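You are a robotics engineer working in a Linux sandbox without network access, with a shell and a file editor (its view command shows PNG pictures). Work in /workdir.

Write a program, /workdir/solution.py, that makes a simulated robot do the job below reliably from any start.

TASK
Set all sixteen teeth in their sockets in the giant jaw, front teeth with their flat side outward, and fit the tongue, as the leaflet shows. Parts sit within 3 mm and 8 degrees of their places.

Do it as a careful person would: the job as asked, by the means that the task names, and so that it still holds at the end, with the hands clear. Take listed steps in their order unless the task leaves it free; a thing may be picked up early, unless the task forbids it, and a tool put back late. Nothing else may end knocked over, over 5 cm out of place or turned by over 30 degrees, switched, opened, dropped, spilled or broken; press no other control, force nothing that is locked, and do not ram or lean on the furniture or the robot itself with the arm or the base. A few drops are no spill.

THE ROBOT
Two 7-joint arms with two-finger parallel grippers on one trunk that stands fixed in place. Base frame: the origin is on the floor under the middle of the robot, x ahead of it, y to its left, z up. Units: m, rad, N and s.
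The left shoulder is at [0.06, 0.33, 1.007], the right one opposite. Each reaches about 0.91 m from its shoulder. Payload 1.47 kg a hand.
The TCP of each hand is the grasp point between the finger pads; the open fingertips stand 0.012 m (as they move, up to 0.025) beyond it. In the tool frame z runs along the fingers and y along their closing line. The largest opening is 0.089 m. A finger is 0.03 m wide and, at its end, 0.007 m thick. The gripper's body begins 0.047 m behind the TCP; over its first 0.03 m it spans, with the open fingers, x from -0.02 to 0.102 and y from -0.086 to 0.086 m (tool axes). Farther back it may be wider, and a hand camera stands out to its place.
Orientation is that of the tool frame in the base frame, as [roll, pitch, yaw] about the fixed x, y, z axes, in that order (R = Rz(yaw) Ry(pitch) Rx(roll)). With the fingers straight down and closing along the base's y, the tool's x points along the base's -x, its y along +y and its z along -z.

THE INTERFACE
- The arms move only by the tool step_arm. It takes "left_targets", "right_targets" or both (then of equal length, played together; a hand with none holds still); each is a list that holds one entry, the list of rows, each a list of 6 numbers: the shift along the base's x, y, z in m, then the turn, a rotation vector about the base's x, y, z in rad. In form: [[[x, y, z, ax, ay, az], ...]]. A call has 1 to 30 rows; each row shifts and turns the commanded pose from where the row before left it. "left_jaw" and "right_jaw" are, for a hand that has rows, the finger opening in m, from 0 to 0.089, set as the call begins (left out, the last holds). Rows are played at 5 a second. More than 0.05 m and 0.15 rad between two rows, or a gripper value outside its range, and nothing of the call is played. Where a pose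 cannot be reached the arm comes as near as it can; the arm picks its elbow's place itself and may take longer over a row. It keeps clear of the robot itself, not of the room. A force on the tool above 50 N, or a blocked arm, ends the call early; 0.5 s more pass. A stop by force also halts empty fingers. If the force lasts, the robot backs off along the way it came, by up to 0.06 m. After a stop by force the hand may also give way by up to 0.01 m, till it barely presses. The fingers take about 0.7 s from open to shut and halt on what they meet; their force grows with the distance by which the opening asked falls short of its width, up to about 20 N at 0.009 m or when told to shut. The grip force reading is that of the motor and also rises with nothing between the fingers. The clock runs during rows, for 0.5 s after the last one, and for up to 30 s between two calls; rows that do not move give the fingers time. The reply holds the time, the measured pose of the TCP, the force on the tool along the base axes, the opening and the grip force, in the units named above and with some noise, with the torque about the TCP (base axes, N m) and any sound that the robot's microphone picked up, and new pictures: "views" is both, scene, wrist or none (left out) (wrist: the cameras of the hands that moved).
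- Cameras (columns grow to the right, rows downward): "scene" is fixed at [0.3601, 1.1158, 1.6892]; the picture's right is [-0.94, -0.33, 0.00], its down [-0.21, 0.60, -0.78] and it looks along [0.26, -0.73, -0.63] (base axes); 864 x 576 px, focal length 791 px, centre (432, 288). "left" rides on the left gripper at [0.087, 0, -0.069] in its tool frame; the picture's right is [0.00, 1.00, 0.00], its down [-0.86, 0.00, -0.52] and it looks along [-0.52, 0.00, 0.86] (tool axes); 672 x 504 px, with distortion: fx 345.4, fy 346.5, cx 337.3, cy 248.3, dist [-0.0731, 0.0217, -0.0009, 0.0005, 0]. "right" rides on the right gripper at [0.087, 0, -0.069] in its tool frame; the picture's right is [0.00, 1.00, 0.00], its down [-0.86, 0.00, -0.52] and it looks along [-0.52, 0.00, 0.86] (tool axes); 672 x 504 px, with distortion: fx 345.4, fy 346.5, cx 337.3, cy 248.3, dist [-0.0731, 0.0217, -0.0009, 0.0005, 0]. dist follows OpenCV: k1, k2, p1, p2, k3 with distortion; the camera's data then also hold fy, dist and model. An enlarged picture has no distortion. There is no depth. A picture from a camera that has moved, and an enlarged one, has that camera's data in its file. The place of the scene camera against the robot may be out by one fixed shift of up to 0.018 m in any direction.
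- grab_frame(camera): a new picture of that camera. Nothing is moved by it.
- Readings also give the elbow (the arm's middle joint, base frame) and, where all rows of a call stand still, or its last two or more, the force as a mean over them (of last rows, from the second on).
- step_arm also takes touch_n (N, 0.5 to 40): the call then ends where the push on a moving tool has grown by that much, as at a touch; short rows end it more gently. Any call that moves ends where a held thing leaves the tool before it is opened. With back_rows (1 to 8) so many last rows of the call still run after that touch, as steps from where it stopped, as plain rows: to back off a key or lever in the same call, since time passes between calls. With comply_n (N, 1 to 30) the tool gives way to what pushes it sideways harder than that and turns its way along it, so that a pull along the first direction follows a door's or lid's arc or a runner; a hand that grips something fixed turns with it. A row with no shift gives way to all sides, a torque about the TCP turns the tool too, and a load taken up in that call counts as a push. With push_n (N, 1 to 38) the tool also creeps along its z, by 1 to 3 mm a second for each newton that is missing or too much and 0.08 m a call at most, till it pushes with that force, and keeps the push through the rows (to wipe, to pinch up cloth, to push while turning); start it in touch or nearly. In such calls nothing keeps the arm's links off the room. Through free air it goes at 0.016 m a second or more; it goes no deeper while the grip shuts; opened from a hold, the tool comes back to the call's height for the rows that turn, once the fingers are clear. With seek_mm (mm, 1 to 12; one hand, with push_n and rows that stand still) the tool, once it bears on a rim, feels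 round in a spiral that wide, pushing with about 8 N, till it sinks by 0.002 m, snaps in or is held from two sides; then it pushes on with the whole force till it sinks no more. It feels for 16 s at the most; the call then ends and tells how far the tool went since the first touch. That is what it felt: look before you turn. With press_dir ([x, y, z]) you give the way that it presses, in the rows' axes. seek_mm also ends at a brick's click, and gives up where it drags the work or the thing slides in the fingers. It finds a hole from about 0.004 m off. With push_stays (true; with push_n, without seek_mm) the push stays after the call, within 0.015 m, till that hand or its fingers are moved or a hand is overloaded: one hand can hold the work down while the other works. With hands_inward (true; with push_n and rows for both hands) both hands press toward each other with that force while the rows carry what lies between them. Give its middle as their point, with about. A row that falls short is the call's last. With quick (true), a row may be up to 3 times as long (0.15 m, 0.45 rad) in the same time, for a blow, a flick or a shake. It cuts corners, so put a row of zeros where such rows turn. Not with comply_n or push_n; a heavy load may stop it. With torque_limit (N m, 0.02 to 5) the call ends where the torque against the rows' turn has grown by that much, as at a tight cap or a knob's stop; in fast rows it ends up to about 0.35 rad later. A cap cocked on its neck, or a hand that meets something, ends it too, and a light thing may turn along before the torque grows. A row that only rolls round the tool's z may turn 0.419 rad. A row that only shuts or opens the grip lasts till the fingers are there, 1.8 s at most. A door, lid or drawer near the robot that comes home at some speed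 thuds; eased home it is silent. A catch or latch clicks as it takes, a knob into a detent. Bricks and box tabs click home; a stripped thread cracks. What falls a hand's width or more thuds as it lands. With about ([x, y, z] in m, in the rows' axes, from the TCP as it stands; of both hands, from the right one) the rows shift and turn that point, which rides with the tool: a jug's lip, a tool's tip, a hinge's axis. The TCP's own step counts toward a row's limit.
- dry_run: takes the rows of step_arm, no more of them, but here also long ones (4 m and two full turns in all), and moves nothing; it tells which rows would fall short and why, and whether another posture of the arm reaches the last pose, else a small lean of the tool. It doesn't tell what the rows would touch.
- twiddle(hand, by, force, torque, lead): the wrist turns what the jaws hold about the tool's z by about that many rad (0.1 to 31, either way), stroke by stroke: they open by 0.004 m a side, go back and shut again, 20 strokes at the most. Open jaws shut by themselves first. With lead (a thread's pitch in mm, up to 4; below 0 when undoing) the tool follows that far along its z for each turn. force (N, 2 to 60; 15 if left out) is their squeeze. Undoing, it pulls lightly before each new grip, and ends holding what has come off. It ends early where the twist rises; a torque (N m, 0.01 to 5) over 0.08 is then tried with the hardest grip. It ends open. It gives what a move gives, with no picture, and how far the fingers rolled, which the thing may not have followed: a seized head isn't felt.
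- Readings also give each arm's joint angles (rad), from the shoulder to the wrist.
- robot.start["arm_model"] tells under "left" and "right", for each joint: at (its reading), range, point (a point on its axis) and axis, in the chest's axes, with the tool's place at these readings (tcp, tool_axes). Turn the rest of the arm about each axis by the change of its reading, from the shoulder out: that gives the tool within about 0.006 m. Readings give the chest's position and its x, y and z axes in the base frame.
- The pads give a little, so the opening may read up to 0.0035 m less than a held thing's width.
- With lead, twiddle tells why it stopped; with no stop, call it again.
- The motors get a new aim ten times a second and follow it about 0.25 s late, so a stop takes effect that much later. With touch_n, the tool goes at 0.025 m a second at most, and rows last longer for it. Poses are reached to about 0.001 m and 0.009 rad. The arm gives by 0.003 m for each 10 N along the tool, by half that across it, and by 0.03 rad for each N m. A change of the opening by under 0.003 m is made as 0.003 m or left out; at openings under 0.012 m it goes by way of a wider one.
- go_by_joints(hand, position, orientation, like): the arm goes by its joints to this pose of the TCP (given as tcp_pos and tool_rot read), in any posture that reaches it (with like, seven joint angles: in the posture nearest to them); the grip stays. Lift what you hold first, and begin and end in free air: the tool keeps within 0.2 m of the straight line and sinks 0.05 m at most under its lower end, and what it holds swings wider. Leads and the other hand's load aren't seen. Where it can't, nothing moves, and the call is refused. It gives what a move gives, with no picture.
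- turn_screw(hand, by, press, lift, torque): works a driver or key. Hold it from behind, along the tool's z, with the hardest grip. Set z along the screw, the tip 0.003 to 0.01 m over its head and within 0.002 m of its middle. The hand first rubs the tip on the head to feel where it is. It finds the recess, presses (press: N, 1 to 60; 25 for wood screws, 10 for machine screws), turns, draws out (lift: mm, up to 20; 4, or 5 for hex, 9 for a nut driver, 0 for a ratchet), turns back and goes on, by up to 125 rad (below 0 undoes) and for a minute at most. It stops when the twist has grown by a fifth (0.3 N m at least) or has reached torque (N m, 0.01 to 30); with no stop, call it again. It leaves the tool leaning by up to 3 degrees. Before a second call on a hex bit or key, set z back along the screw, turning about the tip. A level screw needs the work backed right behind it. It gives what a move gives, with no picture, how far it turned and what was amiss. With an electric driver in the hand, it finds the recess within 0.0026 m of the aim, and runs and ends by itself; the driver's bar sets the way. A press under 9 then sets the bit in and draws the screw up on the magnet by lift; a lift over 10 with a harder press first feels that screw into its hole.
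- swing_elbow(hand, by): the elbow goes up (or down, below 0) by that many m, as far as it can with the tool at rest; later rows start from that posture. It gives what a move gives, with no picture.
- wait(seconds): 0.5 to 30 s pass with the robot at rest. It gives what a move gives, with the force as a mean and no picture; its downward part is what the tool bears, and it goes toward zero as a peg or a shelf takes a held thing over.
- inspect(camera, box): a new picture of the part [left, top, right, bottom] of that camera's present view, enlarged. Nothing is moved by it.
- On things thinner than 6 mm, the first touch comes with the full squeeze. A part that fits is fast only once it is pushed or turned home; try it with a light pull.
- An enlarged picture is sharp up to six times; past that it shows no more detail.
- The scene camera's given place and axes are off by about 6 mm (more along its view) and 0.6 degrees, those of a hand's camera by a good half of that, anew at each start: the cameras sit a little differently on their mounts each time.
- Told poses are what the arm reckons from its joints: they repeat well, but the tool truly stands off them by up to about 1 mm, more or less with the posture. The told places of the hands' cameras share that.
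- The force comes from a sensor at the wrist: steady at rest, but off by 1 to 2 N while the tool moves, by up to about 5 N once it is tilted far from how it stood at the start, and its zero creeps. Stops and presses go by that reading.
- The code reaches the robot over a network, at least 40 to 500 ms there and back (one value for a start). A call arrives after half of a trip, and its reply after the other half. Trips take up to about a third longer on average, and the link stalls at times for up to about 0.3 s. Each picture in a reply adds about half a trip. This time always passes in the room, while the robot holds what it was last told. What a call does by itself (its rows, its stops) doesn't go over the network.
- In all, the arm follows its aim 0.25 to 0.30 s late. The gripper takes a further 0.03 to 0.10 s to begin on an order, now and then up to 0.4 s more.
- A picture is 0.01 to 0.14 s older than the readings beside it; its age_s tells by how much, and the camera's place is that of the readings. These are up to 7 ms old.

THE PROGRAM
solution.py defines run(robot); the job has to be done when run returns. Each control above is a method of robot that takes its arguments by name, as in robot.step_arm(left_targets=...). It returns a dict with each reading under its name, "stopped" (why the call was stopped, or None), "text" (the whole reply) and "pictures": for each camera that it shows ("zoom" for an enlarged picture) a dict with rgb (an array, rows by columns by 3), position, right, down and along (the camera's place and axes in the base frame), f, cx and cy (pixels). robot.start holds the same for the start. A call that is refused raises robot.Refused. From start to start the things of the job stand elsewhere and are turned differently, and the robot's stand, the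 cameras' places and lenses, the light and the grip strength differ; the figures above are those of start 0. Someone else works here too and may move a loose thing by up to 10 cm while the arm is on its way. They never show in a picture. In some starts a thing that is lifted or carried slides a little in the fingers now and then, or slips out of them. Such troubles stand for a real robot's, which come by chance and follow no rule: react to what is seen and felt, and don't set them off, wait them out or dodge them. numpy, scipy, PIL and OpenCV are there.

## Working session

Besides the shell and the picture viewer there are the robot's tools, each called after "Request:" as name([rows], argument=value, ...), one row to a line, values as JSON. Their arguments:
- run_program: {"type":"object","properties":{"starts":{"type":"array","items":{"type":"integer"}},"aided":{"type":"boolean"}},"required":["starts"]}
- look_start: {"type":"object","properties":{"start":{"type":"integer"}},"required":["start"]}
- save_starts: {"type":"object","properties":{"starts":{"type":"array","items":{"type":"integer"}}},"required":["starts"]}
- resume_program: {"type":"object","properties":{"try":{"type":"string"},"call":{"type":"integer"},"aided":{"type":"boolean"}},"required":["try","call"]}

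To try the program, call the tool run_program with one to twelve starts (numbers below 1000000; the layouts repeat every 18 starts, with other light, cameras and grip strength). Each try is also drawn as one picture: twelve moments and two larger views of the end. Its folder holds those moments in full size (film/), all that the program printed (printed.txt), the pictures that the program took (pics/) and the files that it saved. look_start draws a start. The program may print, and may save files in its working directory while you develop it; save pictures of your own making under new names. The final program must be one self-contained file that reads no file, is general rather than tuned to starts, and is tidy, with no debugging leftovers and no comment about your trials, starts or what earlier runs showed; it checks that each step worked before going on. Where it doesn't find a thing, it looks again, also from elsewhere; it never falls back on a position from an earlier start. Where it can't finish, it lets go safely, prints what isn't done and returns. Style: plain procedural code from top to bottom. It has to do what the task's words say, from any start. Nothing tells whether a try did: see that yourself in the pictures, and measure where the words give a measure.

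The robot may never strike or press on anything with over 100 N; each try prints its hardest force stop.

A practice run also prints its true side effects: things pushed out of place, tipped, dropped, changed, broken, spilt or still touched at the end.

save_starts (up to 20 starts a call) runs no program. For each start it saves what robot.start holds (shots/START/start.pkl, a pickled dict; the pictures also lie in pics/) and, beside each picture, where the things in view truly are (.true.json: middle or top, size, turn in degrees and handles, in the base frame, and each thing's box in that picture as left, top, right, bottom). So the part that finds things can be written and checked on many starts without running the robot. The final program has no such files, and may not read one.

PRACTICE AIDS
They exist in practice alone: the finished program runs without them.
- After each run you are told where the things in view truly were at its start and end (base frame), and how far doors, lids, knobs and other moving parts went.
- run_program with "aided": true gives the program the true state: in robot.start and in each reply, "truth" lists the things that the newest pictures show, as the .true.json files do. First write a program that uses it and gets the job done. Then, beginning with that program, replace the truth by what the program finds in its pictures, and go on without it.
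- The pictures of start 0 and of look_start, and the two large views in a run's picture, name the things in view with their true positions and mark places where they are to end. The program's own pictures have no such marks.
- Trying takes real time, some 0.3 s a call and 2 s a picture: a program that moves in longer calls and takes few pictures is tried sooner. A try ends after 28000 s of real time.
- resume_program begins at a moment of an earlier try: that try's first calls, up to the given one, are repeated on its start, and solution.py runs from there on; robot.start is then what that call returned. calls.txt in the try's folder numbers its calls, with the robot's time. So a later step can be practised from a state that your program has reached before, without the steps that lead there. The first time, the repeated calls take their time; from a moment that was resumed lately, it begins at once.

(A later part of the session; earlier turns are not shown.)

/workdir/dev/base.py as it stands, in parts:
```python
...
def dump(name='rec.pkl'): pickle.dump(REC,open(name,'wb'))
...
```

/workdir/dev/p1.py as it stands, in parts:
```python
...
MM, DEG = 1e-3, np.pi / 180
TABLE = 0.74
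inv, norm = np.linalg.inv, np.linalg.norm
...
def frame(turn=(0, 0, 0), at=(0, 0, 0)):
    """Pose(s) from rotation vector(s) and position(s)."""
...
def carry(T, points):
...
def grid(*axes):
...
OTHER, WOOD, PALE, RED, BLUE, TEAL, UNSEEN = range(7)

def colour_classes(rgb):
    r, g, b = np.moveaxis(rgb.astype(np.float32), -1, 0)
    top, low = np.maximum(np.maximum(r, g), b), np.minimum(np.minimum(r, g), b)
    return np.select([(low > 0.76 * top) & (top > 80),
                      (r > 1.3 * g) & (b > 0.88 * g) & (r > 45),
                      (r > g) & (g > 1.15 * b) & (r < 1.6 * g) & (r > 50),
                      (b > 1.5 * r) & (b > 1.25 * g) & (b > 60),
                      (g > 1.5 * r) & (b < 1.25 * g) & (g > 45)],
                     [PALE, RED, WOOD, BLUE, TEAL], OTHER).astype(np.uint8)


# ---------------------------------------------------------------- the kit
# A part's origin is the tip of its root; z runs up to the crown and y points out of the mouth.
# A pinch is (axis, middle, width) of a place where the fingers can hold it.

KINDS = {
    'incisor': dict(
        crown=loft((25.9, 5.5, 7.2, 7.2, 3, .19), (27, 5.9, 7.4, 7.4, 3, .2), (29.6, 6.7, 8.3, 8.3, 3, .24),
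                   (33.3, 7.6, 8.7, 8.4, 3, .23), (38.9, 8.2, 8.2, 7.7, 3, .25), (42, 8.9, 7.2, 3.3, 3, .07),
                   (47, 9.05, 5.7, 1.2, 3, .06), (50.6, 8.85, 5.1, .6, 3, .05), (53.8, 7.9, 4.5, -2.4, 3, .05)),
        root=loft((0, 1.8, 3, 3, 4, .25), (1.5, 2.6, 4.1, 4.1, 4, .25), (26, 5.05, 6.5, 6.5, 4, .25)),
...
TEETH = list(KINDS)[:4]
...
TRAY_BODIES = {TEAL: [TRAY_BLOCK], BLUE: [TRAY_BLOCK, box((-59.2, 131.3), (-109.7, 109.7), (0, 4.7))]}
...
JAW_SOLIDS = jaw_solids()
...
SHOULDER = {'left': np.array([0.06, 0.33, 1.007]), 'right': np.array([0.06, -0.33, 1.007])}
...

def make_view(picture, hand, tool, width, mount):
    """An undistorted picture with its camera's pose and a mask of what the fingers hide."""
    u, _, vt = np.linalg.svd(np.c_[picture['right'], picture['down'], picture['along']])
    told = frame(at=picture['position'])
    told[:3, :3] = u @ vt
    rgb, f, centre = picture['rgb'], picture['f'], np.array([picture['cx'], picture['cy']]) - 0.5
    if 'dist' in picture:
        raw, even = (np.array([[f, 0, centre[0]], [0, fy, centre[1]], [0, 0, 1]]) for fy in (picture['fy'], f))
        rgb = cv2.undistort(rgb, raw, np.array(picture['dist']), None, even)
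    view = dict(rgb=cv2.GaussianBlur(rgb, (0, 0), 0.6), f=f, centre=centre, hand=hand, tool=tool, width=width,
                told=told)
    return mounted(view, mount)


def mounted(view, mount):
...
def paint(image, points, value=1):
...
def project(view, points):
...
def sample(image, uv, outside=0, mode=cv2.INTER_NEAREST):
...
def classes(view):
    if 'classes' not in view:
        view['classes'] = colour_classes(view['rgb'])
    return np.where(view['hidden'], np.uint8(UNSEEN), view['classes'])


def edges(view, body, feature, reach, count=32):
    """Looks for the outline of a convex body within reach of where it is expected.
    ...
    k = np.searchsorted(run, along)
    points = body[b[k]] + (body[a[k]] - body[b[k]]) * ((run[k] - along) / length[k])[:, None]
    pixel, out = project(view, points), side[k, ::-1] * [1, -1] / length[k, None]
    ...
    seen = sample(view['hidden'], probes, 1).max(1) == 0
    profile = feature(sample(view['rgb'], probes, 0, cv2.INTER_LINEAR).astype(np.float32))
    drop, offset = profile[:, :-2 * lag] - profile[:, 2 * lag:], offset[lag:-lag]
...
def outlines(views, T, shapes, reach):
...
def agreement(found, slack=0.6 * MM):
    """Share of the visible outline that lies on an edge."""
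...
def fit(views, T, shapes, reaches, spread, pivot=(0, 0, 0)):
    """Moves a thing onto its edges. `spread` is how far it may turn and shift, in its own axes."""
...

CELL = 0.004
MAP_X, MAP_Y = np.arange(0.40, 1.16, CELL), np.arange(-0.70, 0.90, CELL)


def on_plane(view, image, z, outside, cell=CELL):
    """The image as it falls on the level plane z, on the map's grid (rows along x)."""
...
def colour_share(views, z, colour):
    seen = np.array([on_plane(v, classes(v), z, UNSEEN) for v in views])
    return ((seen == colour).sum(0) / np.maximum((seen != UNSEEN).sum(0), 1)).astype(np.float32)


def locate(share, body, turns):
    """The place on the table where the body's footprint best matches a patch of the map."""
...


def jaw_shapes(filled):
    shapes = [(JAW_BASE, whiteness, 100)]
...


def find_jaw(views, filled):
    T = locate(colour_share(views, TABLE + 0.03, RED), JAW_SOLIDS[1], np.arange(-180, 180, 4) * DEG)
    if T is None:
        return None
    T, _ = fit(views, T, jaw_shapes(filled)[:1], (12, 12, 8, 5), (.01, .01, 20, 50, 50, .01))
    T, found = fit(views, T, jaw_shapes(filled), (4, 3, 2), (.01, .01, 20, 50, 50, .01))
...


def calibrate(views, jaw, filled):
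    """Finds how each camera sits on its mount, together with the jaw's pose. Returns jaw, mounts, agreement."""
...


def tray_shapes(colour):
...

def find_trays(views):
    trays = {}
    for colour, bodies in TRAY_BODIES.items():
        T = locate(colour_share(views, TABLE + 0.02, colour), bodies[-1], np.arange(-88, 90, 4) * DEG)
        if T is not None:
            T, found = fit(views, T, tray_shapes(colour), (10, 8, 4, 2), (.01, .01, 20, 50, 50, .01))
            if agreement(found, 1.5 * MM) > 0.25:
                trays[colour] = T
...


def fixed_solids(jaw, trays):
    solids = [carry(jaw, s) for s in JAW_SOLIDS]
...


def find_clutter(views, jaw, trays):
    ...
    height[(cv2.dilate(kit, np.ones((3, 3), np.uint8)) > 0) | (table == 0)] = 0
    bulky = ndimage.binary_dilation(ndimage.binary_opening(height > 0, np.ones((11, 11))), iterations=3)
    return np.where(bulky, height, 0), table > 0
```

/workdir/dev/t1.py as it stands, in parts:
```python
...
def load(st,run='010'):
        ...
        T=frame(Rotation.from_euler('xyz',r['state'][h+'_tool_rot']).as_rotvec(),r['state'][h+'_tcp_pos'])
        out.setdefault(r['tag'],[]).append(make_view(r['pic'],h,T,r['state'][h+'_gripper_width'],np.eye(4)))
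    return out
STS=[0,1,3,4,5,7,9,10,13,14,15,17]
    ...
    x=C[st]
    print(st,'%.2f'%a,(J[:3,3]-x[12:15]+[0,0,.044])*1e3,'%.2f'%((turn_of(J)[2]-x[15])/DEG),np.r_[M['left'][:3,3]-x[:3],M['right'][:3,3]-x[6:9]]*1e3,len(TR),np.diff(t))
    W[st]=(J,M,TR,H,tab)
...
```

View /workdir/v/a.png

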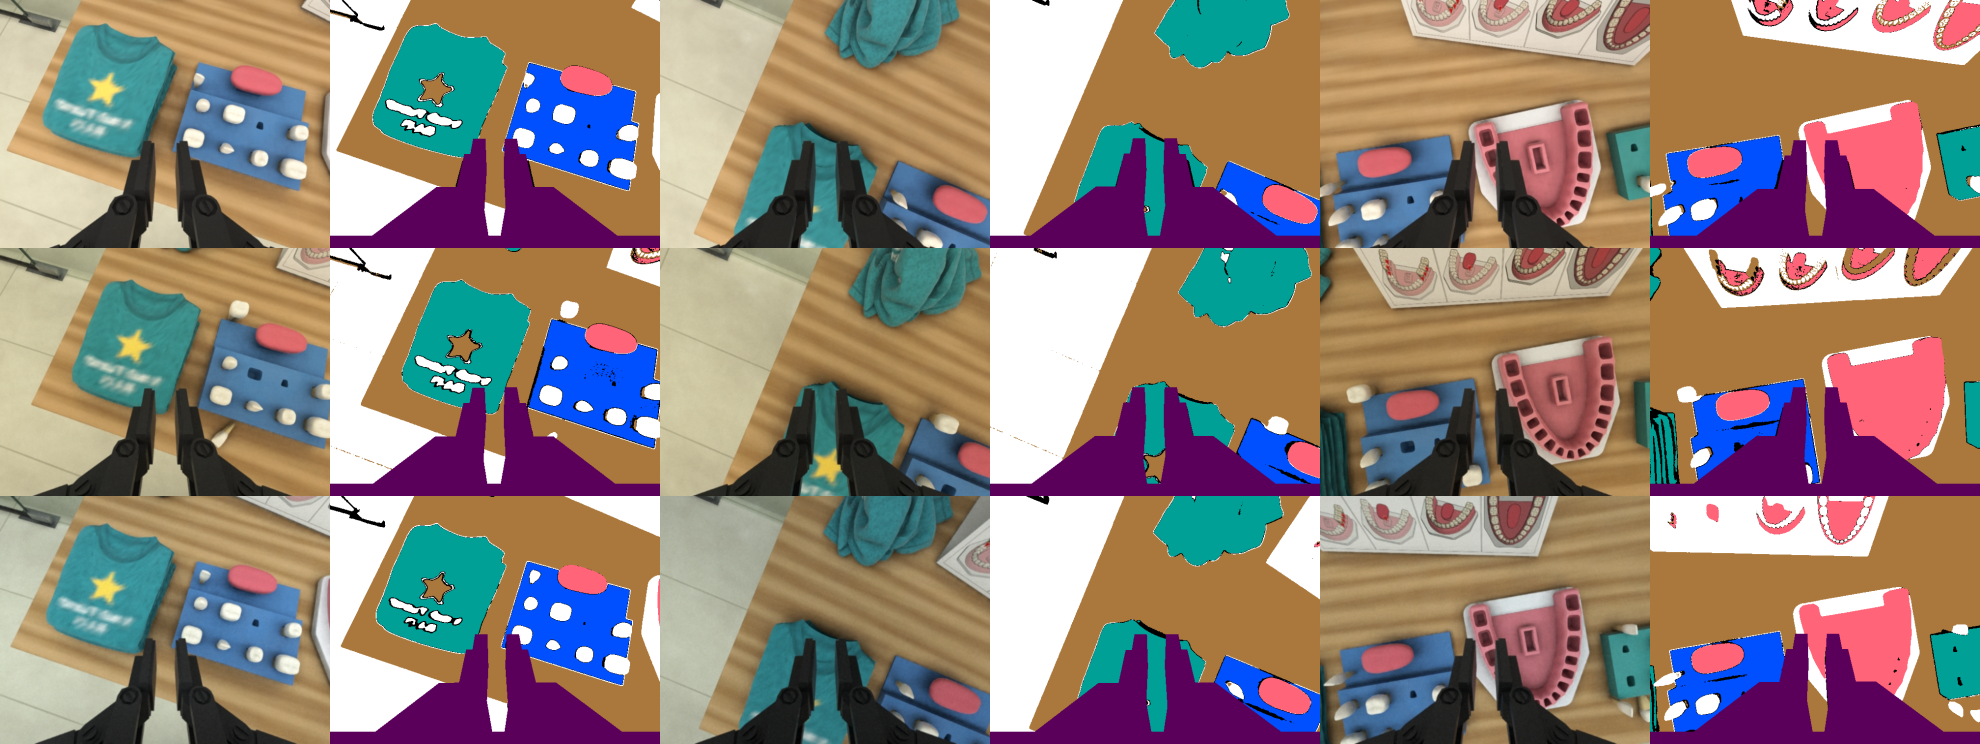

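```bash
cd /workdir && python3 - <<'E'
import re
s=open('dev/p1.py').read()
s=s.replace('''def colour_classes(rgb):
    r, g, b = np.moveaxis(rgb.astype(np.float32), -1, 0)
    top, low = np.maximum(np.maximum(r, g), b), np.minimum(np.minimum(r, g), b)
    return np.select([(low > 0.76 * top) & (top > 80),
                      (r > 1.3 * g) & (b > 0.88 * g) & (r > 45),
                      (r > g) & (g > 1.15 * b) & (r < 1.6 * g) & (r > 50),
                      (b > 1.5 * r) & (b > 1.25 * g) & (b > 60),
                      (g > 1.5 * r) & (b < 1.25 * g) & (g > 45)],
                     [PALE, RED, WOOD, BLUE, TEAL], OTHER).astype(np.uint8)
''','''def colour_classes(rgb):
    r, g, b = np.moveaxis(rgb, -1, 0)
    top, low = np.maximum(np.maximum(r, g), b), np.minimum(np.minimum(r, g), b)
    return np.select([(low > 0.74 * top) & (top > 80),
                      (r > 1.3 * g) & (b > 0.88 * g) & (r > 45),
                      (r > 1.14 * g) & (r < 1.42 * g) & (g > 1.3 * b) & (g < 1.75 * b) & (r > 45),
                      (b > 1.5 * r) & (b > 1.25 * g) & (b > 40),
                      (g > 1.5 * r) & (b < 1.25 * g) & (g > 35)],
                     [PALE, RED, WOOD, BLUE, TEAL], OTHER).astype(np.uint8)


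def white_balance(views):
    """Gains that give the table its standard colour."""
    r, g, b = np.vstack([v['rgb'][::4, ::4].reshape(-1, 3) for v in views]).T + 1.0
    wood = (r > g) & (r < 1.6 * g) & (g > 1.2 * b) & (r > 50)
    if wood.sum() < 500:
        return np.ones(3, np.float32)
    return np.float32([1.235 / np.median((r / g)[wood]), 1, np.median((g / b)[wood]) / 1.47])
''')
s=s.replace("def make_view(picture, hand, tool, width, mount):","def make_view(picture, hand, tool, width, mount, gain):")
s=s.replace("                told=told)","                told=told, gain=gain)")
s=s.replace("colour_classes(view['rgb'])","colour_classes(view['rgb'] * view['gain'])")
s=s.replace("cv2.INTER_LINEAR).astype(np.float32))","cv2.INTER_LINEAR) * view['gain'])")
s=s.replace("np.maximum((seen != UNSEEN).sum(0), 1)","np.maximum((seen != UNSEEN).sum(0), 2)")
a=s.index("def locate("); b=s.index("def jaw_shapes")
s=s[:a]+'''def places(share, body, turns):
    """The few poses on the table at which the body's footprint best matches a patch of the map."""
    best, turned = np.zeros_like(share), np.zeros_like(share)
    for turn in turns:
        inside = np.zeros((91, 91), np.uint8)
        paint(inside, carry(frame([0, 0, turn]), body)[:, 1::-1] / CELL + 45)
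        border = cv2.dilate(inside, np.ones((7, 7), np.uint8)) - inside
        match = cv2.filter2D(share, -1, inside / inside.sum() - border / border.sum(), borderType=cv2.BORDER_CONSTANT)
        turned[match > best] = turn
        best = np.maximum(best, match)
    peaks = np.argwhere((best == ndimage.maximum_filter(best, 41)) & (best > 0.3))
    return [frame([0, 0, turned[i, j]], [MAP_X[i], MAP_Y[j], TABLE]) for i, j in peaks[:6]]


def find_on_table(views, colour, height, body, shapes, turns):
    """Pose of the big flat thing of this colour, or None."""
    best, pose = 0.35, None
    for T in places(colour_share(views, TABLE + height, colour), body, turns):
        T, _ = fit(views, T, shapes[:1], (12, 10, 6), ON_TABLE)
        T, found = fit(views, T, shapes, (4, 3, 2), ON_TABLE)
        if agreement(found, 2 * MM) > best:
            best, pose = agreement(found, 2 * MM), T
    return pose


'''+s[b:]
a=s.index("def find_jaw("); b=s.index("def calibrate")
s=s[:a]+'''def find_jaw(views, filled):
    return find_on_table(views, RED, 0.03, JAW_SOLIDS[1], jaw_shapes(filled), np.arange(-180, 180, 4) * DEG)


'''+s[b:]
a=s.index("def find_trays("); b=s.index("def fixed_solids")
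s=s[:a]+'''def find_trays(views):
    trays = {colour: find_on_table(views, colour, 0.02, bodies[-1], tray_shapes(colour), np.arange(-88, 90, 4) * DEG)
             for colour, bodies in TRAY_BODIES.items()}
    return {colour: T for colour, T in trays.items() if T is not None}


'''+s[b:]
s=s.replace("CELL = 0.004\n","CELL = 0.004\nON_TABLE = (.01, .01, 20, 50, 50, .01)\nLOW_CLUTTER = 0.08\n")
a=s.index("    bulky = ndimage")
s=s[:a]+'''    things, count = ndimage.label(ndimage.binary_opening(height > 0, np.ones((11, 11))))
    pale, clutter = colour_share(views, TABLE, PALE), np.zeros_like(height)
    for k in range(1, count + 1):
        is_leaflet = pale[things == k].mean() > 0.55
        footprint = ndimage.binary_dilation(things == k, iterations=3)
        clutter[footprint] = np.minimum(height, 1 if is_leaflet else LOW_CLUTTER)[footprint]
    return clutter, table > 0


def surface_map(solids, clutter):
    """Height above the table of the top of the fixed things, on the map's grid."""
    height = np.zeros(clutter.shape, np.float32)
    for solid in sorted(solids, key=lambda s: s[:, 2].max()):
        top = solid[:, 2].max()
        paint(height, (solid[solid[:, 2] > top - 2 * MM, 1::-1] - [MAP_Y[0], MAP_X[0]]) / CELL, top - TABLE)
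    return np.maximum(height, clutter)


def on_map(image, points):
    """The map's values under these points."""
    index = np.round((np.asarray(points)[..., :2] - [MAP_X[0], MAP_Y[0]]) / CELL).astype(int)
    return image[np.clip(index[..., 0], 0, len(MAP_X) - 1), np.clip(index[..., 1], 0, len(MAP_Y) - 1)]


# ---------------------------------------------------------------- the teeth and the tongue

def all_turns():
    """Orientations about 15 degrees apart, the upright ones among them."""
    angles = [(round_about, tilt, spin - round_about)
              for tilt in np.linspace(0, np.pi, 13)
              for round_about in np.linspace(0, 2 * np.pi, max(1, round(24 * np.sin(tilt))), endpoint=False)
              for spin in np.arange(24) * 15 * DEG]
    return Rotation.from_euler('ZYZ', angles).as_matrix().astype(np.float32)


def extent_table(kind):
    """How far the crown reaches from its middle, by latitude and longitude in steps of 3 degrees."""
    tilt, turn = grid(np.arange(61), np.arange(-60, 61)).T * 3 * DEG
    ways = np.c_[np.sin(tilt) * np.cos(turn), np.sin(tilt) * np.sin(turn), np.cos(tilt)]
    return (ways @ (kind['crown'] - kind['middle']).T).max(1).reshape(61, 121).astype(np.float32)


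TURNS = all_turns()
EXTENTS = {name: extent_table(kind) for name, kind in KINDS.items()}


def middle_of(part):
    return carry(part['T'], [KINDS[part['kind']]['middle']])[0]


def bodies_of(part):
    return [carry(part['T'], KINDS[part['kind']][piece]) for piece in ('crown', 'root')]


def blob_middles(views, colour, surface, table, size):
    """Points above the fixed things that have this colour from nearly every side, the surest first."""
    levels = np.arange(0.006, 0.075, CELL)
    share = np.zeros((len(levels),) + surface.shape, np.float32)
    pictures = [classes(v) for v in views]
    for k, z in enumerate(levels):
        seen = np.array([on_plane(v, p, TABLE + z, UNSEEN) for v, p in zip(views, pictures)])
        count = (seen != UNSEEN).sum(0)
        share[k] = ((seen == colour).sum(0) / np.maximum(count, 3)) ** 3 * (z > surface + 0.003) * table
    share = ndimage.gaussian_filter(share, size / CELL, mode='constant')
    peaks = np.argwhere((share == ndimage.maximum_filter(share, (7, 5, 5))) & (share > 0.16))
    peaks = peaks[np.argsort(-share[tuple(peaks.T)])]
    return np.c_[MAP_X[peaks[:, 1]], MAP_Y[peaks[:, 2]], TABLE + levels[peaks[:, 0]]]


def blob_edges(view, middle, colour, feature, radius):
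    """Edges of the patch of colour round a point, without any model of its shape."""
    axes, depth = view['T'][:3, :3], (middle - view['T'][:3, 3]) @ view['T'][:3, 2]
    angle = np.arange(32) * np.pi / 16
    ways = np.c_[np.cos(angle), np.sin(angle)] @ axes[:, :2].T
    spokes = middle + ways[:, None] * np.linspace(0, radius, 60)[:, None]
    seen = sample(classes(view), project(view, spokes), UNSEEN)
    end = (seen != colour).argmax(1)
    clear = (end > 3) & (seen[np.arange(32), end] != UNSEEN)
    if depth < 0.05 or clear.sum() < 12:
        return np.zeros((0, 8))
    return edges(view, spokes[clear, end[clear]], feature, 1.5 * MM, 20)


def guesses(name, found, middle, count):
    """The poses, well apart, in which this kind of crown best touches the planes found; with their misfits."""
    found = found[found[:, 7] > 0][::max(1, len(found) // 90)]
    normal = found[:, 3:6].astype(np.float32)
    reach = (((found[:, :3] - middle) * normal).sum(1) + found[:, 6]).astype(np.float32)
    x, y, z = np.moveaxis(normal @ TURNS, -1, 0)
    index = np.stack([np.arctan2(y, x) / (3 * DEG) + 60, np.arccos(np.clip(z, -1, 1)) / (3 * DEG)], -1)
    gap = reach - sample(EXTENTS[name], index, 0, cv2.INTER_LINEAR)
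    weight, pairs = np.ones_like(gap), (normal[:, :, None] * normal[:, None]).reshape(-1, 9)
    for scale in (3, 1.5, 1.5):
        shift = np.linalg.solve((weight @ pairs).reshape(-1, 3, 3) + 0.01 * np.eye(3),
                                ((weight * gap) @ normal)[..., None])[..., 0]
        weight = 1 / (1 + ((gap - shift @ normal.T) / (scale * MM)) ** 2)
    misfit, chosen = 1 - weight.mean(1), []
    symmetric = [np.eye(3), np.diag([-1., -1, 1])][:KINDS[name]['ends']]
    for _ in range(count):
        k = misfit.argmin()
        T = frame(at=middle + shift[k] - TURNS[k] @ KINDS[name]['middle'])
        T[:3, :3] = Rotation.from_matrix(TURNS[k]).as_matrix()
        chosen.append((misfit[k], name, T))
        for twin in symmetric:
            misfit[(TURNS * (TURNS[k] @ twin)).sum((1, 2)) > 1 + 2 * np.cos(45 * DEG)] = 2
    return chosen


def refine(views, name, T, reaches=(3, 2, 1.5, 1), spread=(20, 20, 20, 10, 10, 10)):
    """Fits one kind of part from a first guess. The score tells how well crown and root show there."""
    kind = KINDS[name]
    T, found = fit(views, T, [(kind['crown'], kind['feature'], 32)], reaches, spread, kind['middle'])
    root = outlines(views, T, [(kind['root'], likeness, 16)], 1.5 * MM)
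    root = root[carry(inv(T), root[:, :3])[:, 2] < 0.8 * kind['root'][:, 2].max()]
    return dict(kind=name, T=T, crown=agreement(found), score=agreement(found) + 0.2 * agreement(root, MM))


def awkwardness(part, surface, jaw):
    """How unlikely it is that a part rests like this: sunk into the table, afloat, or leaning on nothing."""
    points = np.vstack(bodies_of(part))
    lowest, upright = points[:, 2].min() - TABLE, abs(part['T'][2, 2])
    afloat = (points[:, 2] - TABLE - on_map(surface, points)).min()
    return (0.03 * np.clip(max(-lowest, afloat) / MM - 3, 0, 10)
            + 0.03 * (np.sin(22 * DEG) < upright < np.cos(15 * DEG)))


def identify(views, middle, names, surface, jaw, also=()):
    """The part of one of these kinds that shows best near the point, or None."""
    colour, radius = (RED, 0.06) if names == ['tongue'] else (PALE, 0.028)
    found = np.vstack([blob_edges(v, middle, colour, KINDS[names[0]]['feature'], radius) for v in views])
    starts = []
    if found[:, 7].sum() >= 15:
        starts = sorted(sum((guesses(name, found, middle, 5) for name in names), []), key=lambda g: g[0])
    fits = [refine(views, name, T) for name, T in [g[1:] for g in starts[:8]] + [(p['kind'], p['T']) for p in also]]
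    for part in fits:
        part['score'] -= awkwardness(part, surface, jaw)
    fits.sort(key=lambda p: -p['score'])
    if fits: fits[0]['others'] = fits[1:]
    return fits[0] if fits else None


def facing(views, point, count=8):
    """The views that show this point, the nearest first."""
    shown = [v for v in views if not sample(v['hidden'], project(v, point[None, None]), 1).any()]
    return sorted(shown, key=lambda v: norm(v['T'][:3, 3] - point))[:count]


def find_parts(views, surface, table, jaw):
    parts = []
    for names, colour, size in ((TEETH, PALE, 0.004), (['tongue'], RED, 0.008)):
        for middle in blob_middles(views, colour, surface, table, size)[:45]:
            if any(norm(middle - middle_of(p)) < (0.04 if p['kind'] == 'tongue' else 0.014) for p in parts):
                continue
            part = identify(facing(views, middle), middle, names, surface, jaw)
            if part and part['score'] > 0.3 and all(norm(middle_of(part) - middle_of(p)) > 0.012 for p in parts):
                parts.append(part)
    return parts
'''
open('dev/p1.py','w').write(s)
t=open('dev/t1.py').read()
t=t.replace("np.eye(4)))\n","np.eye(4),np.ones(3,np.float32)))\n    for h in SHOULDER:\n        g=white_balance([v for v in out['sweep'] if v['hand']==h])\n        for v in sum(out.values(),[]):\n            if v['hand']==h: v['gain']=g\n")
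t=t.replace("print(st,'%.2f'%a,(J","print(st,len(TR),end='; ') if 1 else print(st,'%.2f'%a,(J")
open('dev/t1.py','w').write(t)
E
cat > dev/t2.py <<'E'
from t1 import *
W=pickle.load(open('dev/W.pkl','rb')); TRUE=pickle.load(open('dev/truth.pkl','rb'))
def desc(p):
    T=p['T']; return f"{p['kind'][:3]} {middle_of(p)*1e3-[0,0,740]} tilt {np.arccos(T[2,2])/DEG:.0f} yaw {np.arctan2(T[1,1],T[0,1])/DEG:.0f} sc {p['score']:.2f}/{p['crown']:.2f}"
OUT={}
for st in [int(a) for a in sys.argv[1:]] or STS:
    V=load(st)['sweep']; J,M,TR,H,tab=W[st]
    for v in V: mounted(v,M[v['hand']])
    t0=time.time(); S=surface_map(fixed_solids(J,TR),H); P=find_parts(V,S,tab,J); OUT[st]=P
    used=set(); errs=[]; msgs=[]
    for t in TRUE[st]:
        if not t['name'].endswith('tooth'): continue
        C=[carry(p['T'],[[0,0,KINDS[p['kind']]['crown'][:,2].max()/2]])[0] for p in P]
        k=np.argmin([norm(c-t['centre']) for c in C]); p=P[k]; T=p['T']; d=norm(C[k]-t['centre'])*1e3
        dy=(np.arctan2(T[1,1],T[0,1])/DEG-90-t['yaw']+180)%360-180
        if KINDS[p['kind']]['ends']==2: dy=(dy+90)%180-90
        dt=np.arccos(T[2,2])/DEG-t['tilt']
        if d<15: used.add(k)
        if d>3.5 or p['kind'][:3]!=t['name'][:3] or abs(dt)>8 or (t['tilt']==0 and abs(dy)>10): msgs.append(f"  BAD {t['name'][:3]} {t['centre']} {t['yaw']} {t['tilt']} d={d:.1f} -> {desc(p)}")
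        else: errs.append((d,abs(dt),abs(dy)*(t['tilt']==0),p['score'],p['score']-p['others'][0]['score']))
    errs=np.array(errs)
    print(st,len(P),'%.1fs'%(time.time()-t0),'mean',errs.mean(0)[:4],'max',errs.max(0)[:3],'minscore %.2f'%errs[:,3].min())
    for m in msgs: print(m)
    for k,p in enumerate(P):
        if k not in used: print('  extra',desc(p))
pickle.dump(OUT,open('dev/P.pkl','wb'))
E
python3 dev/t1.py; echo; time python3 dev/t2.py | sed 's/  */ /g'
```

```text
0 2; 1 2; 3 1; 4 2; 5 2; 7 2; 9 2; 10 2; 13 2; 14 2; 15 2; 17 2; 
0 24 8.1s mean [1.12 3.12 0.77 0.9 ] max [1.77 3.85 2.17] minscore 0.84
 BAD mol [0.885, 0.499, 0.764] -21.0 179 d=150.3 -> mol [936.58 366.17 30.06] tilt 88 yaw 78 sc 0.36/0.26
 BAD can [0.697, -0.219, 0.774] -85.0 0 d=1.3 -> can [ 696.84 -218.77 48.4 ] tilt 1 yaw -171 sc 0.83/0.74
 BAD can [0.704, 0.468, 0.774] -90.0 0 d=0.7 -> can [704.31 467.89 47.25] tilt 2 yaw 178 sc 0.85/0.75
 BAD inc [0.654, -0.187, 0.767] 103.0 0 d=44.5 -> inc [ 691.55 -163.87 46.18] tilt 1 yaw -171 sc 0.90/0.79
 BAD inc [0.691, -0.164, 0.772] -85.0 0 d=1.4 -> inc [ 691.55 -163.87 46.18] tilt 1 yaw -171 sc 0.90/0.79
 BAD inc [0.704, 0.358, 0.772] -90.0 0 d=0.7 -> inc [703.99 357.53 45.38] tilt 1 yaw 178 sc 0.85/0.75
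 BAD inc [0.644, 0.413, 0.772] -90.0 0 d=0.3 -> inc [643.89 412.6 44.92] tilt 1 yaw 175 sc 0.84/0.74
 extra mol [ 756.73 -212.75 42.7 ] tilt 6 yaw -174 sc 0.84/0.73
 extra can [ 619.46 -353.44 66.23] tilt 33 yaw -82 sc 0.34/0.29
 extra mol [936.58 366.17 30.06] tilt 88 yaw 78 sc 0.36/0.26
 extra mol [818.45 77.44 15.66] tilt 121 yaw -82 sc 0.41/0.42
 extra can [628.35 172.1 16.28] tilt 71 yaw 24 sc 0.36/0.29
 extra can [621.36 85.04 12.19] tilt 102 yaw -41 sc 0.39/0.33
 extra mol [900.91 130.71 28.19] tilt 88 yaw 79 sc 0.33/0.26
 extra mol [915.76 223.88 34.37] tilt 76 yaw -110 sc 0.31/0.23
 extra can [711.04 21.01 9.96] tilt 102 yaw 119 sc 0.35/0.31
 extra ton [779.64 384.54 35.44] tilt 2 yaw -89 sc 0.79/0.72
 extra ton [782.77 37.67 30.69] tilt 111 yaw -11 sc 0.36/0.30
1 26 8.6s mean [1.23 2.27 0.41 0.96] max [2.06 5.27 1.01] minscore 0.86
 BAD can [0.664, -0.11, 0.774] -90.0 0 d=1.5 -> can [ 664.36 -109.15 48.15] tilt 1 yaw 173 sc 0.86/0.74
 BAD can [0.704, 0.568, 0.774] -90.0 0 d=0.6 -> can [703.36 568.53 47.47] tilt 2 yaw 179 sc 0.96/0.87
 BAD inc [0.62, 0.093, 0.767] 103.0 0 d=1.4 -> inc [620.31 94.18 40.84] tilt 1 yaw 11 sc 0.98/0.87
 BAD inc [0.62, -0.058, 0.767] 139.0 0 d=1.6 -> inc [620.01 -56.43 40.76] tilt 3 yaw 47 sc 0.94/0.83
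 BAD inc [0.753, 0.587, 0.772] 78.0 0 d=1.1 -> inc [752.74 587.99 45.48] tilt 0 yaw -12 sc 1.07/0.90
 BAD inc [0.644, 0.513, 0.772] -90.0 0 d=0.6 -> inc [643.54 513.5 45.13] tilt 0 yaw -180 sc 0.99/0.88
 extra mol [ 620.19 -222.6 60.73] tilt 97 yaw -76 sc 0.46/0.38
 extra mol [ 724.58 -109.37 42.28] tilt 4 yaw 179 sc 0.84/0.72
 extra mol [944.14 377. 54.45] tilt 106 yaw -78 sc 0.31/0.21
 extra mol [941.05 223.6 38.27] tilt 75 yaw 172 sc 0.30/0.23
 extra mol [645.59 181.89 12.51] tilt 150 yaw 30 sc 0.41/0.40
 extra can [640.02 275.67 14.14] tilt 93 yaw -176 sc 0.37/0.34
 extra can [834.37 190.13 16.74] tilt 74 yaw -136 sc 0.38/0.29
 extra pre [726.82 132.16 12.09] tilt 103 yaw -171 sc 0.34/0.28
 extra ton [779.3 485.85 34.43] tilt 1 yaw -90 sc 0.80/0.73
 extra ton [801.1 308.6 21.72] tilt 173 yaw -176 sc 0.35/0.25
 extra ton [736.13 302.6 30.64] tilt 67 yaw -164 sc 0.33/0.28
3 19 8.1s mean [2.03 4.71 1.04 0.84] max [2.49 7.29 1.87] minscore 0.79
 BAD mol [0.704, 0.463, 0.769] -90.0 0 d=92.6 -> ton [788.58 498.37 32.16] tilt 5 yaw -68 sc 0.77/0.71
 BAD mol [0.644, 0.353, 0.769] -90.0 0 d=103.9 -> pre [719.77 277.06 12.99] tilt 90 yaw -70 sc 0.35/0.30
 BAD mol [0.644, 0.518, 0.769] -90.0 0 d=146.8 -> ton [788.58 498.37 32.16] tilt 5 yaw -68 sc 0.77/0.71
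 BAD pre [0.704, 0.352, 0.77] -90.0 0 d=81.4 -> pre [719.77 277.06 12.99] tilt 90 yaw -70 sc 0.35/0.30
 BAD pre [0.644, 0.407, 0.77] -90.0 0 d=149.8 -> pre [719.77 277.06 12.99] tilt 90 yaw -70 sc 0.35/0.30
 BAD can [0.66, -0.157, 0.774] -90.0 0 d=0.5 -> can [ 659.24 -157.44 46.86] tilt 3 yaw 169 sc 0.80/0.69
 BAD can [0.704, 0.518, 0.774] -90.0 0 d=88.3 -> ton [788.58 498.37 32.16] tilt 5 yaw -68 sc 0.77/0.71
 BAD inc [0.758, -0.189, 0.767] 16.0 0 d=1.1 -> inc [ 757.29 -189.18 39.12] tilt 2 yaw -75 sc 0.81/0.71
 BAD inc [0.667, -0.195, 0.767] 153.0 0 d=1.4 -> inc [ 666.77 -194.9 38.92] tilt 3 yaw 64 sc 0.79/0.70
 BAD inc [0.704, 0.408, 0.772] -90.0 0 d=124.7 -> ton [788.58 498.37 32.16] tilt 5 yaw -68 sc 0.77/0.71
 BAD inc [0.644, 0.463, 0.772] -90.0 0 d=149.9 -> ton [788.58 498.37 32.16] tilt 5 yaw -68 sc 0.77/0.71
 extra mol [ 719.77 -157.15 40.95] tilt 5 yaw -179 sc 0.76/0.65
 extra inc [ 621.05 -296.46 71.52] tilt 107 yaw 18 sc 0.39/0.38
 extra inc [ 620.51 -270.61 65.5 ] tilt 56 yaw 153 sc 0.38/0.33
 extra can [644.42 234.03 13.07] tilt 98 yaw 114 sc 0.37/0.32
 extra can [837.36 131.82 11.67] tilt 126 yaw -81 sc 0.39/0.39
 extra can [637.4 137.85 13.17] tilt 84 yaw -34 sc 0.38/0.32
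 extra pre [719.77 277.06 12.99] tilt 90 yaw -70 sc 0.35/0.30
 extra pre [724.01 82.42 12.08] tilt 102 yaw -91 sc 0.35/0.27
 extra inc [695.92 268.97 14.97] tilt 85 yaw -23 sc 0.33/0.27
 extra pre [931.25 10.2 11.5 ] tilt 86 yaw 179 sc 0.31/0.25
 extra ton [788.58 498.37 32.16] tilt 5 yaw -68 sc 0.77/0.71
 extra ton [801.16 95.88 26.97] tilt 112 yaw -8 sc 0.35/0.30
4 27 9.6s mean [1.2 2.5 0.77 0.92] max [1.7 6.19 1.51] minscore 0.87
 BAD can [0.66, -0.157, 0.774] -90.0 0 d=1.7 -> can [ 659.58 -157.3 48.7 ] tilt 1 yaw 177 sc 0.95/0.83
 BAD can [0.776, 0.526, 0.774] 71.0 0 d=1.7 -> can [776.14 524.6 48.06] tilt 2 yaw -18 sc 0.93/0.76
 BAD inc [0.759, -0.065, 0.767] -75.0 0 d=1.4 -> inc [758.56 -65.17 41.3 ] tilt 0 yaw -167 sc 0.98/0.85
 BAD inc [0.621, -0.19, 0.767] -129.0 0 d=1.4 -> inc [ 620.78 -189.8 41.3 ] tilt 1 yaw 140 sc 0.98/0.88
 BAD inc [0.708, 0.405, 0.772] -90.0 0 d=1.4 -> inc [708.11 404.52 45.57] tilt 4 yaw 177 sc 0.82/0.74
 BAD inc [0.598, 0.524, 0.746] 68.0 83 d=55.1 -> mol [648.14 514.45 42.51] tilt 6 yaw -179 sc 0.87/0.76
 extra inc [ 614.56 -282.34 59.49] tilt 138 yaw -16 sc 0.40/0.38
 extra mol [ 719.77 -157.28 42.97] tilt 3 yaw 179 sc 0.92/0.81
 extra mol [645.45 227.81 12.98] tilt 145 yaw -29 sc 0.33/0.34
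 extra can [838. 229.27 13.54] tilt 123 yaw -75 sc 0.37/0.37
 extra can [833.57 135.92 17.58] tilt 70 yaw -171 sc 0.45/0.34
 extra can [638.29 136.46 15.49] tilt 81 yaw -36 sc 0.39/0.33
 extra mol [918.23 188.23 24.61] tilt 98 yaw 90 sc 0.37/0.28
 extra mol [980.5 -78.37 13.72] tilt 142 yaw -65 sc 0.41/0.35
 extra inc [964.76 -48.38 18.13] tilt 137 yaw -179 sc 0.40/0.34
 extra ton [764.64 99.99 31.74] tilt 109 yaw 169 sc 0.31/0.27
 extra ton [783.8 431.7 35.07] tilt 2 yaw -90 sc 0.72/0.65
 extra ton [803.59 103.52 25.45] tilt 167 yaw -12 sc 0.31/0.22
 extra ton [801.75 257.74 21. ] tilt 168 yaw -177 sc 0.30/0.24
5 22 7.3s mean [1.2 3.19 0.66 0.84] max [1.41 4.91 1.88] minscore 0.81
 BAD can [0.68, -0.216, 0.774] -88.0 0 d=1.8 -> can [ 679.49 -214.82 48.53] tilt 1 yaw -175 sc 0.87/0.76
 BAD can [0.704, 0.468, 0.774] -90.0 0 d=1.0 -> can [703.85 467.89 48.01] tilt 1 yaw -178 sc 0.74/0.64
 BAD inc [0.64, -0.184, 0.767] -150.0 0 d=1.8 -> inc [ 639.56 -183.08 41.42] tilt 1 yaw 121 sc 0.96/0.81
 BAD inc [0.621, -0.211, 0.767] 101.0 0 d=1.6 -> inc [ 620.94 -210.35 41.36] tilt 1 yaw 9 sc 0.84/0.75
 BAD inc [0.75, 0.486, 0.772] -105.0 0 d=0.9 -> inc [750.29 486.16 45.27] tilt 2 yaw 165 sc 0.89/0.75
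 BAD inc [0.644, 0.413, 0.772] -90.0 0 d=1.0 -> inc [643.4 412.53 45.7 ] tilt 2 yaw 173 sc 0.80/0.70
 extra mol [ 739.69 -212.41 42.4 ] tilt 5 yaw -177 sc 0.83/0.72
 extra mol [ 624.49 -347.28 48.1 ] tilt 57 yaw 178 sc 0.36/0.31
 extra inc [ 622.37 -303.62 74.75] tilt 67 yaw -131 sc 0.45/0.44
 extra mol [625.47 66.08 11.68] tilt 169 yaw -148 sc 0.40/0.36
 extra can [615.06 160.98 13.9 ] tilt 96 yaw -173 sc 0.34/0.29
 extra ton [779.4 384.59 35.5 ] tilt 1 yaw -90 sc 0.76/0.71
 extra ton [774.54 201.61 25.34] tilt 169 yaw 11 sc 0.35/0.26
7 28 9.1s mean [1.39 2.15 0.81 0.91] max [1.8 3.26 2.13] minscore 0.84
 BAD can [0.635, -0.262, 0.774] -97.0 0 d=1.9 -> can [ 635.96 -261.02 47.96] tilt 2 yaw 169 sc 0.93/0.83
 BAD can [0.704, 0.417, 0.774] -90.0 0 d=1.1 -> can [704.92 417.93 47.49] tilt 2 yaw 175 sc 0.81/0.72
 BAD inc [0.715, -0.105, 0.772] -97.0 0 d=1.3 -> inc [ 715.6 -104.43 45.51] tilt 1 yaw 173 sc 0.94/0.84
 BAD inc [0.642, -0.207, 0.772] -97.0 0 d=54.4 -> can [ 635.96 -261.02 47.96] tilt 2 yaw 169 sc 0.93/0.83
 BAD inc [0.586, 0.384, 0.748] -119.0 82 d=67.2 -> inc [644.71 362.79 45.41] tilt 1 yaw 175 sc 0.92/0.82
 BAD inc [0.644, 0.363, 0.772] -90.0 0 d=1.1 -> inc [644.71 362.79 45.41] tilt 1 yaw 175 sc 0.92/0.82
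 extra mol [ 695.88 -268.24 42.1 ] tilt 2 yaw 173 sc 0.91/0.82
 extra mol [945.78 123.12 27.3 ] tilt 91 yaw -94 sc 0.30/0.21
 extra can [961.9 279.39 24.19] tilt 70 yaw -98 sc 0.34/0.23
 extra can [960.81 235.11 19.71] tilt 108 yaw 16 sc 0.36/0.27
 extra mol [ 619.88 -394.68 70.38] tilt 91 yaw -90 sc 0.56/0.52
 extra mol [940.78 126.33 46.72] tilt 96 yaw -87 sc 0.32/0.20
 extra mol [936.96 29.33 22.74] tilt 96 yaw 85 sc 0.33/0.23
 extra inc [964.24 340.41 20.22] tilt 158 yaw -20 sc 0.32/0.26
 extra can [634.86 118.05 12.94] tilt 98 yaw -177 sc 0.38/0.34
 extra mol [642.35 21.72 15.76] tilt 130 yaw 31 sc 0.34/0.34
 extra can [ 621.95 -356.76 72.56] tilt 55 yaw -99 sc 0.39/0.38
 extra inc [942.75 318.26 63.7 ] tilt 36 yaw -9 sc 0.34/0.27
 extra inc [ 623.17 -367.87 55.23] tilt 95 yaw 66 sc 0.49/0.46
 extra inc [920.62 -18.13 37.35] tilt 101 yaw -42 sc 0.37/0.25
 extra ton [780.64 335.16 34.81] tilt 2 yaw -90 sc 0.77/0.70
9 26 8.6s mean [1.41 4.11 0.86 0.9 ] max [2.15 6.76 2.98] minscore 0.86
 BAD mol [0.644, 0.367, 0.769] -90.0 0 d=2.0 -> mol [643.31 367.45 41.02] tilt 8 yaw -180 sc 0.92/0.81
 BAD can [0.693, -0.318, 0.774] -86.0 0 d=1.6 -> can [ 693.15 -318.8 47.42] tilt 4 yaw -166 sc 0.83/0.74
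 BAD can [0.704, 0.367, 0.774] -90.0 0 d=1.2 -> can [703.25 367.55 46.12] tilt 2 yaw -177 sc 0.85/0.76
 BAD inc [0.742, -0.15, 0.772] -86.0 0 d=0.7 -> inc [ 742.07 -150.37 45.15] tilt 1 yaw -174 sc 0.89/0.80
 BAD inc [0.69, -0.263, 0.772] -86.0 0 d=1.5 -> inc [ 689.56 -264.15 44.99] tilt 1 yaw -172 sc 0.88/0.79
 BAD inc [0.741, 0.383, 0.772] 136.0 0 d=1.3 -> inc [740.18 382.89 44.07] tilt 1 yaw 48 sc 0.91/0.76
 BAD inc [0.783, 0.376, 0.772] -28.0 0 d=1.3 -> inc [782.12 376.05 43.81] tilt 1 yaw -113 sc 0.95/0.77
 extra mol [ 753. -315.06 41.73] tilt 5 yaw -176 sc 0.88/0.77
 extra mol [991.21 -73.69 41.53] tilt 112 yaw -69 sc 0.36/0.25
 extra can [1003.28 -53.18 12.6 ] tilt 95 yaw -142 sc 0.40/0.32
 extra can [601.25 62.22 9.94] tilt 103 yaw 23 sc 0.38/0.34
 extra can [604.34 52.44 17.39] tilt 71 yaw -114 sc 0.35/0.32
 extra mol [612.95 -35.45 8.68] tilt 171 yaw -158 sc 0.36/0.35
 extra can [633.03 89.21 10.88] tilt 89 yaw -19 sc 0.32/0.28
 extra can [685.9 -80.93 14.12] tilt 80 yaw 27 sc 0.37/0.32
 extra ton [751.03 -59.31 36.15] tilt 68 yaw -14 sc 0.32/0.28
 extra ton [778.81 284.42 33.67] tilt 179 yaw -89 sc 0.73/0.68
 extra ton [763.42 98.54 19.04] tilt 158 yaw 14 sc 0.34/0.26
10 22 8.3s mean [1.54 3.2 1.7 0.8 ] max [2.49 7.86 5.8 ] minscore 0.70
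 BAD can [0.66, -0.207, 0.774] -90.0 0 d=0.7 -> can [ 659.09 -206.46 47.67] tilt 4 yaw -167 sc 0.81/0.68
 BAD can [0.704, 0.468, 0.774] -90.0 0 d=0.9 -> can [703.25 468.87 47.63] tilt 2 yaw -179 sc 0.92/0.80
 BAD inc [0.72, -0.042, 0.772] -90.0 0 d=1.0 -> inc [719.75 -41.13 45.04] tilt 2 yaw -176 sc 0.79/0.68
 BAD inc [0.704, 0.358, 0.772] -90.0 0 d=1.8 -> inc [700.02 358.62 45.1 ] tilt 13 yaw 12 sc 0.74/0.63
 BAD inc [0.644, 0.413, 0.772] -90.0 0 d=1.0 -> inc [643.07 413.85 45.27] tilt 1 yaw -171 sc 0.79/0.69
 extra mol [631.58 174.94 12.89] tilt 132 yaw -125 sc 0.34/0.36
 extra mol [888.78 365.43 52.81] tilt 81 yaw 126 sc 0.33/0.24
 extra inc [893.21 283.93 23.86] tilt 150 yaw -10 sc 0.33/0.27
 extra mol [913.29 15.56 28.53] tilt 101 yaw -76 sc 0.32/0.22
 extra pre [710. 27.96 10.94] tilt 94 yaw -120 sc 0.33/0.28
 extra ton [778.68 386.28 34.65] tilt 3 yaw -89 sc 0.71/0.65
13 18 5.3s mean [1.56 2.96 0.45 0.9 ] max [2.32 7.31 0.94] minscore 0.80
 BAD can [0.66, -0.207, 0.774] -90.0 0 d=0.7 -> can [ 659.44 -207.01 46.72] tilt 1 yaw 179 sc 0.99/0.87
 BAD can [0.704, 0.468, 0.774] -90.0 0 d=0.8 -> can [703.35 468.13 46.55] tilt 1 yaw -180 sc 0.85/0.75
 BAD inc [0.623, -0.016, 0.767] 171.0 0 d=66.7 -> pre [583.92 -75.88 10. ] tilt 86 yaw 96 sc 0.85/0.72
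 BAD inc [0.758, -0.046, 0.767] 177.0 0 d=64.1 -> pre [719.61 -96.94 41.7 ] tilt 1 yaw -179 sc 0.94/0.82
 BAD inc [0.759, 0.474, 0.772] -99.0 0 d=55.9 -> can [703.35 468.13 46.55] tilt 1 yaw -180 sc 0.85/0.75
 BAD inc [0.644, 0.413, 0.772] -90.0 0 d=54.2 -> mol [643.51 467.66 41. ] tilt 4 yaw -179 sc 0.80/0.66
 extra mol [ 719.63 -206.84 40.94] tilt 3 yaw 180 sc 0.89/0.77
 extra can [ 623.91 -350.99 73.3 ] tilt 89 yaw -90 sc 0.42/0.42
 extra mol [962.08 262.02 35.32] tilt 74 yaw -96 sc 0.30/0.22
 extra mol [952.57 238.92 47.33] tilt 85 yaw 121 sc 0.35/0.23
 extra ton [778.85 385.11 33.57] tilt 2 yaw -89 sc 0.74/0.69
 extra ton [800.15 47.32 29.72] tilt 65 yaw 176 sc 0.35/0.30
 extra ton [803.82 206.93 24.06] tilt 168 yaw 13 sc 0.31/0.22
14 24 8.6s mean [1.84 3.55 1.45 0.82] max [3.24 6.37 4.82] minscore 0.68
 BAD mol [0.66, -0.197, 0.769] -90.0 0 d=4.3 -> mol [ 660.31 -198.31 43.74] tilt 12 yaw 178 sc 0.84/0.72
 BAD pre [0.72, -0.198, 0.77] -90.0 0 d=3.1 -> pre [ 720.1 -198.46 44.66] tilt 9 yaw -180 sc 0.71/0.61
 BAD can [0.66, -0.307, 0.774] -90.0 0 d=2.5 -> can [ 659.38 -308.12 49.13] tilt 5 yaw -164 sc 0.77/0.69
 BAD can [0.816, 0.359, 0.769] -175.0 0 d=2.1 -> can [816.32 357.8 43.63] tilt 1 yaw 92 sc 0.90/0.81
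 BAD inc [0.72, -0.142, 0.772] -90.0 0 d=2.7 -> inc [ 720.25 -143.68 46.94] tilt 1 yaw -177 sc 0.65/0.57
 BAD inc [0.757, -0.204, 0.767] 96.0 0 d=37.4 -> pre [ 720.1 -198.46 44.66] tilt 9 yaw -180 sc 0.71/0.61
 BAD inc [0.69, 0.251, 0.772] -93.0 0 d=1.3 -> inc [689.92 250.37 45.93] tilt 2 yaw -180 sc 0.82/0.72
 BAD inc [0.757, 0.373, 0.772] -179.0 0 d=2.1 -> inc [757.88 371.9 46.41] tilt 1 yaw 90 sc 0.85/0.69
 extra mol [ 719.78 -308.21 43.43] tilt 8 yaw -179 sc 0.70/0.60
 extra mol [ 620.44 -441.59 46.14] tilt 96 yaw 79 sc 0.43/0.37
 extra mol [797.89 62.95 16.29] tilt 115 yaw 87 sc 0.32/0.35
 extra mol [798.85 26.5 17.35] tilt 130 yaw -0 sc 0.30/0.32
 extra mol [1000.66 -50.6 26.6 ] tilt 88 yaw 126 sc 0.35/0.28
 extra inc [985.71 -14.46 19.86] tilt 163 yaw -167 sc 0.34/0.28
 extra inc [600.79 17.56 64.11] tilt 4 yaw -171 sc 0.33/0.32
 extra mol [940.07 146.03 16.39] tilt 94 yaw -36 sc 0.33/0.27
 extra ton [766.8 274.07 35.99] tilt 2 yaw -92 sc 0.76/0.71
 extra ton [763.7 98.25 17.4 ] tilt 161 yaw -173 sc 0.32/0.27
15 24 10.3s mean [1.1 3.45 1.1 0.89] max [1.86 5.84 4.11] minscore 0.84
 BAD mol [0.648, 0.362, 0.769] -88.0 0 d=2.1 -> mol [648.12 362.88 41.94] tilt 9 yaw -179 sc 0.91/0.77
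 BAD can [0.66, -0.307, 0.774] -90.0 0 d=0.9 -> can [ 659.84 -306.76 47.85] tilt 1 yaw 177 sc 0.91/0.81
 BAD can [0.78, 0.384, 0.774] -73.0 0 d=0.7 -> can [780.29 384.37 47.58] tilt 0 yaw -161 sc 0.91/0.74
 BAD inc [0.72, -0.142, 0.772] -90.0 0 d=0.8 -> inc [ 719.81 -141.59 45.49] tilt 1 yaw -179 sc 0.89/0.79
 BAD inc [0.623, -0.11, 0.767] -148.0 0 d=1.2 -> inc [ 622.96 -109.02 40.68] tilt 1 yaw 122 sc 0.97/0.84
 BAD inc [0.711, 0.254, 0.772] -88.0 0 d=1.1 -> inc [710.96 254.92 45.66] tilt 1 yaw -177 sc 0.85/0.75
 BAD inc [0.649, 0.307, 0.772] -88.0 0 d=1.3 -> inc [649.25 308. 45.76] tilt 2 yaw -176 sc 0.85/0.76
 extra mol [ 719.97 -306.52 41.89] tilt 1 yaw 179 sc 0.90/0.80
 extra can [920.85 86.24 60.6 ] tilt 148 yaw -21 sc 0.30/0.23
 extra mol [647.07 83.04 11.13] tilt 157 yaw -46 sc 0.34/0.34
 extra mol [645.53 -18.55 12.78] tilt 143 yaw -149 sc 0.38/0.39
 extra can [717.1 129.74 15.2 ] tilt 83 yaw -26 sc 0.34/0.29
 extra can [681.74 106.88 15.24] tilt 71 yaw -179 sc 0.34/0.29
 extra inc [729.29 -71.54 10.98] tilt 83 yaw -130 sc 0.40/0.34
 extra can [684.24 -50.72 10.62] tilt 95 yaw 41 sc 0.33/0.26
 extra ton [785.75 284.14 34.82] tilt 177 yaw -88 sc 0.70/0.65
17 26 8.7s mean [0.97 2.37 0.62 0.93] max [1.77 5.03 1.87] minscore 0.84
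 BAD can [0.667, -0.314, 0.774] -87.0 0 d=1.4 -> can [ 667.12 -314.6 48.23] tilt 1 yaw 177 sc 0.94/0.83
 BAD can [0.704, 0.368, 0.774] -90.0 0 d=1.5 -> can [704.02 367.13 46.49] tilt 2 yaw 179 sc 0.85/0.77
 BAD inc [0.76, -0.208, 0.767] -159.0 0 d=1.2 -> inc [ 759.26 -208.51 40.89] tilt 1 yaw 110 sc 0.93/0.81
 BAD inc [0.664, -0.259, 0.772] -87.0 0 d=1.3 -> inc [ 663.92 -259.76 46.09] tilt 1 yaw 179 sc 0.92/0.82
 BAD inc [0.704, 0.258, 0.772] -90.0 0 d=1.0 -> inc [703.8 257.2 44.48] tilt 0 yaw 179 sc 0.91/0.82
 BAD inc [0.644, 0.313, 0.772] -90.0 0 d=1.1 -> inc [643.77 312.28 44.31] tilt 1 yaw 179 sc 0.87/0.78
 extra mol [ 727.24 -311.04 42.26] tilt 1 yaw -178 sc 0.90/0.79
 extra can [ 617.3 -439.11 44.3 ] tilt 95 yaw -38 sc 0.42/0.32
 extra inc [ 614.05 -413.06 77.7 ] tilt 75 yaw 31 sc 0.52/0.40
 extra mol [ 986.53 -151.12 30.29] tilt 174 yaw -165 sc 0.32/0.23
 extra can [820.1 72.35 12.19] tilt 125 yaw -92 sc 0.38/0.35
 extra inc [961.15 -94.94 47.07] tilt 85 yaw -157 sc 0.34/0.27
 extra mol [627.19 78.15 10.2 ] tilt 148 yaw -13 sc 0.31/0.36
 extra mol [627.87 -22.28 13.77] tilt 137 yaw 37 sc 0.38/0.37
 extra can [698.34 124.77 14.63] tilt 77 yaw -12 sc 0.34/0.28
 extra inc [703.84 -73.34 20.6 ] tilt 117 yaw 89 sc 0.32/0.29
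 extra ton [779.65 284.23 33.99] tilt 1 yaw -89 sc 0.75/0.70
real	1m43.030s
user	2m48.986s
sys	0m0.281s
```

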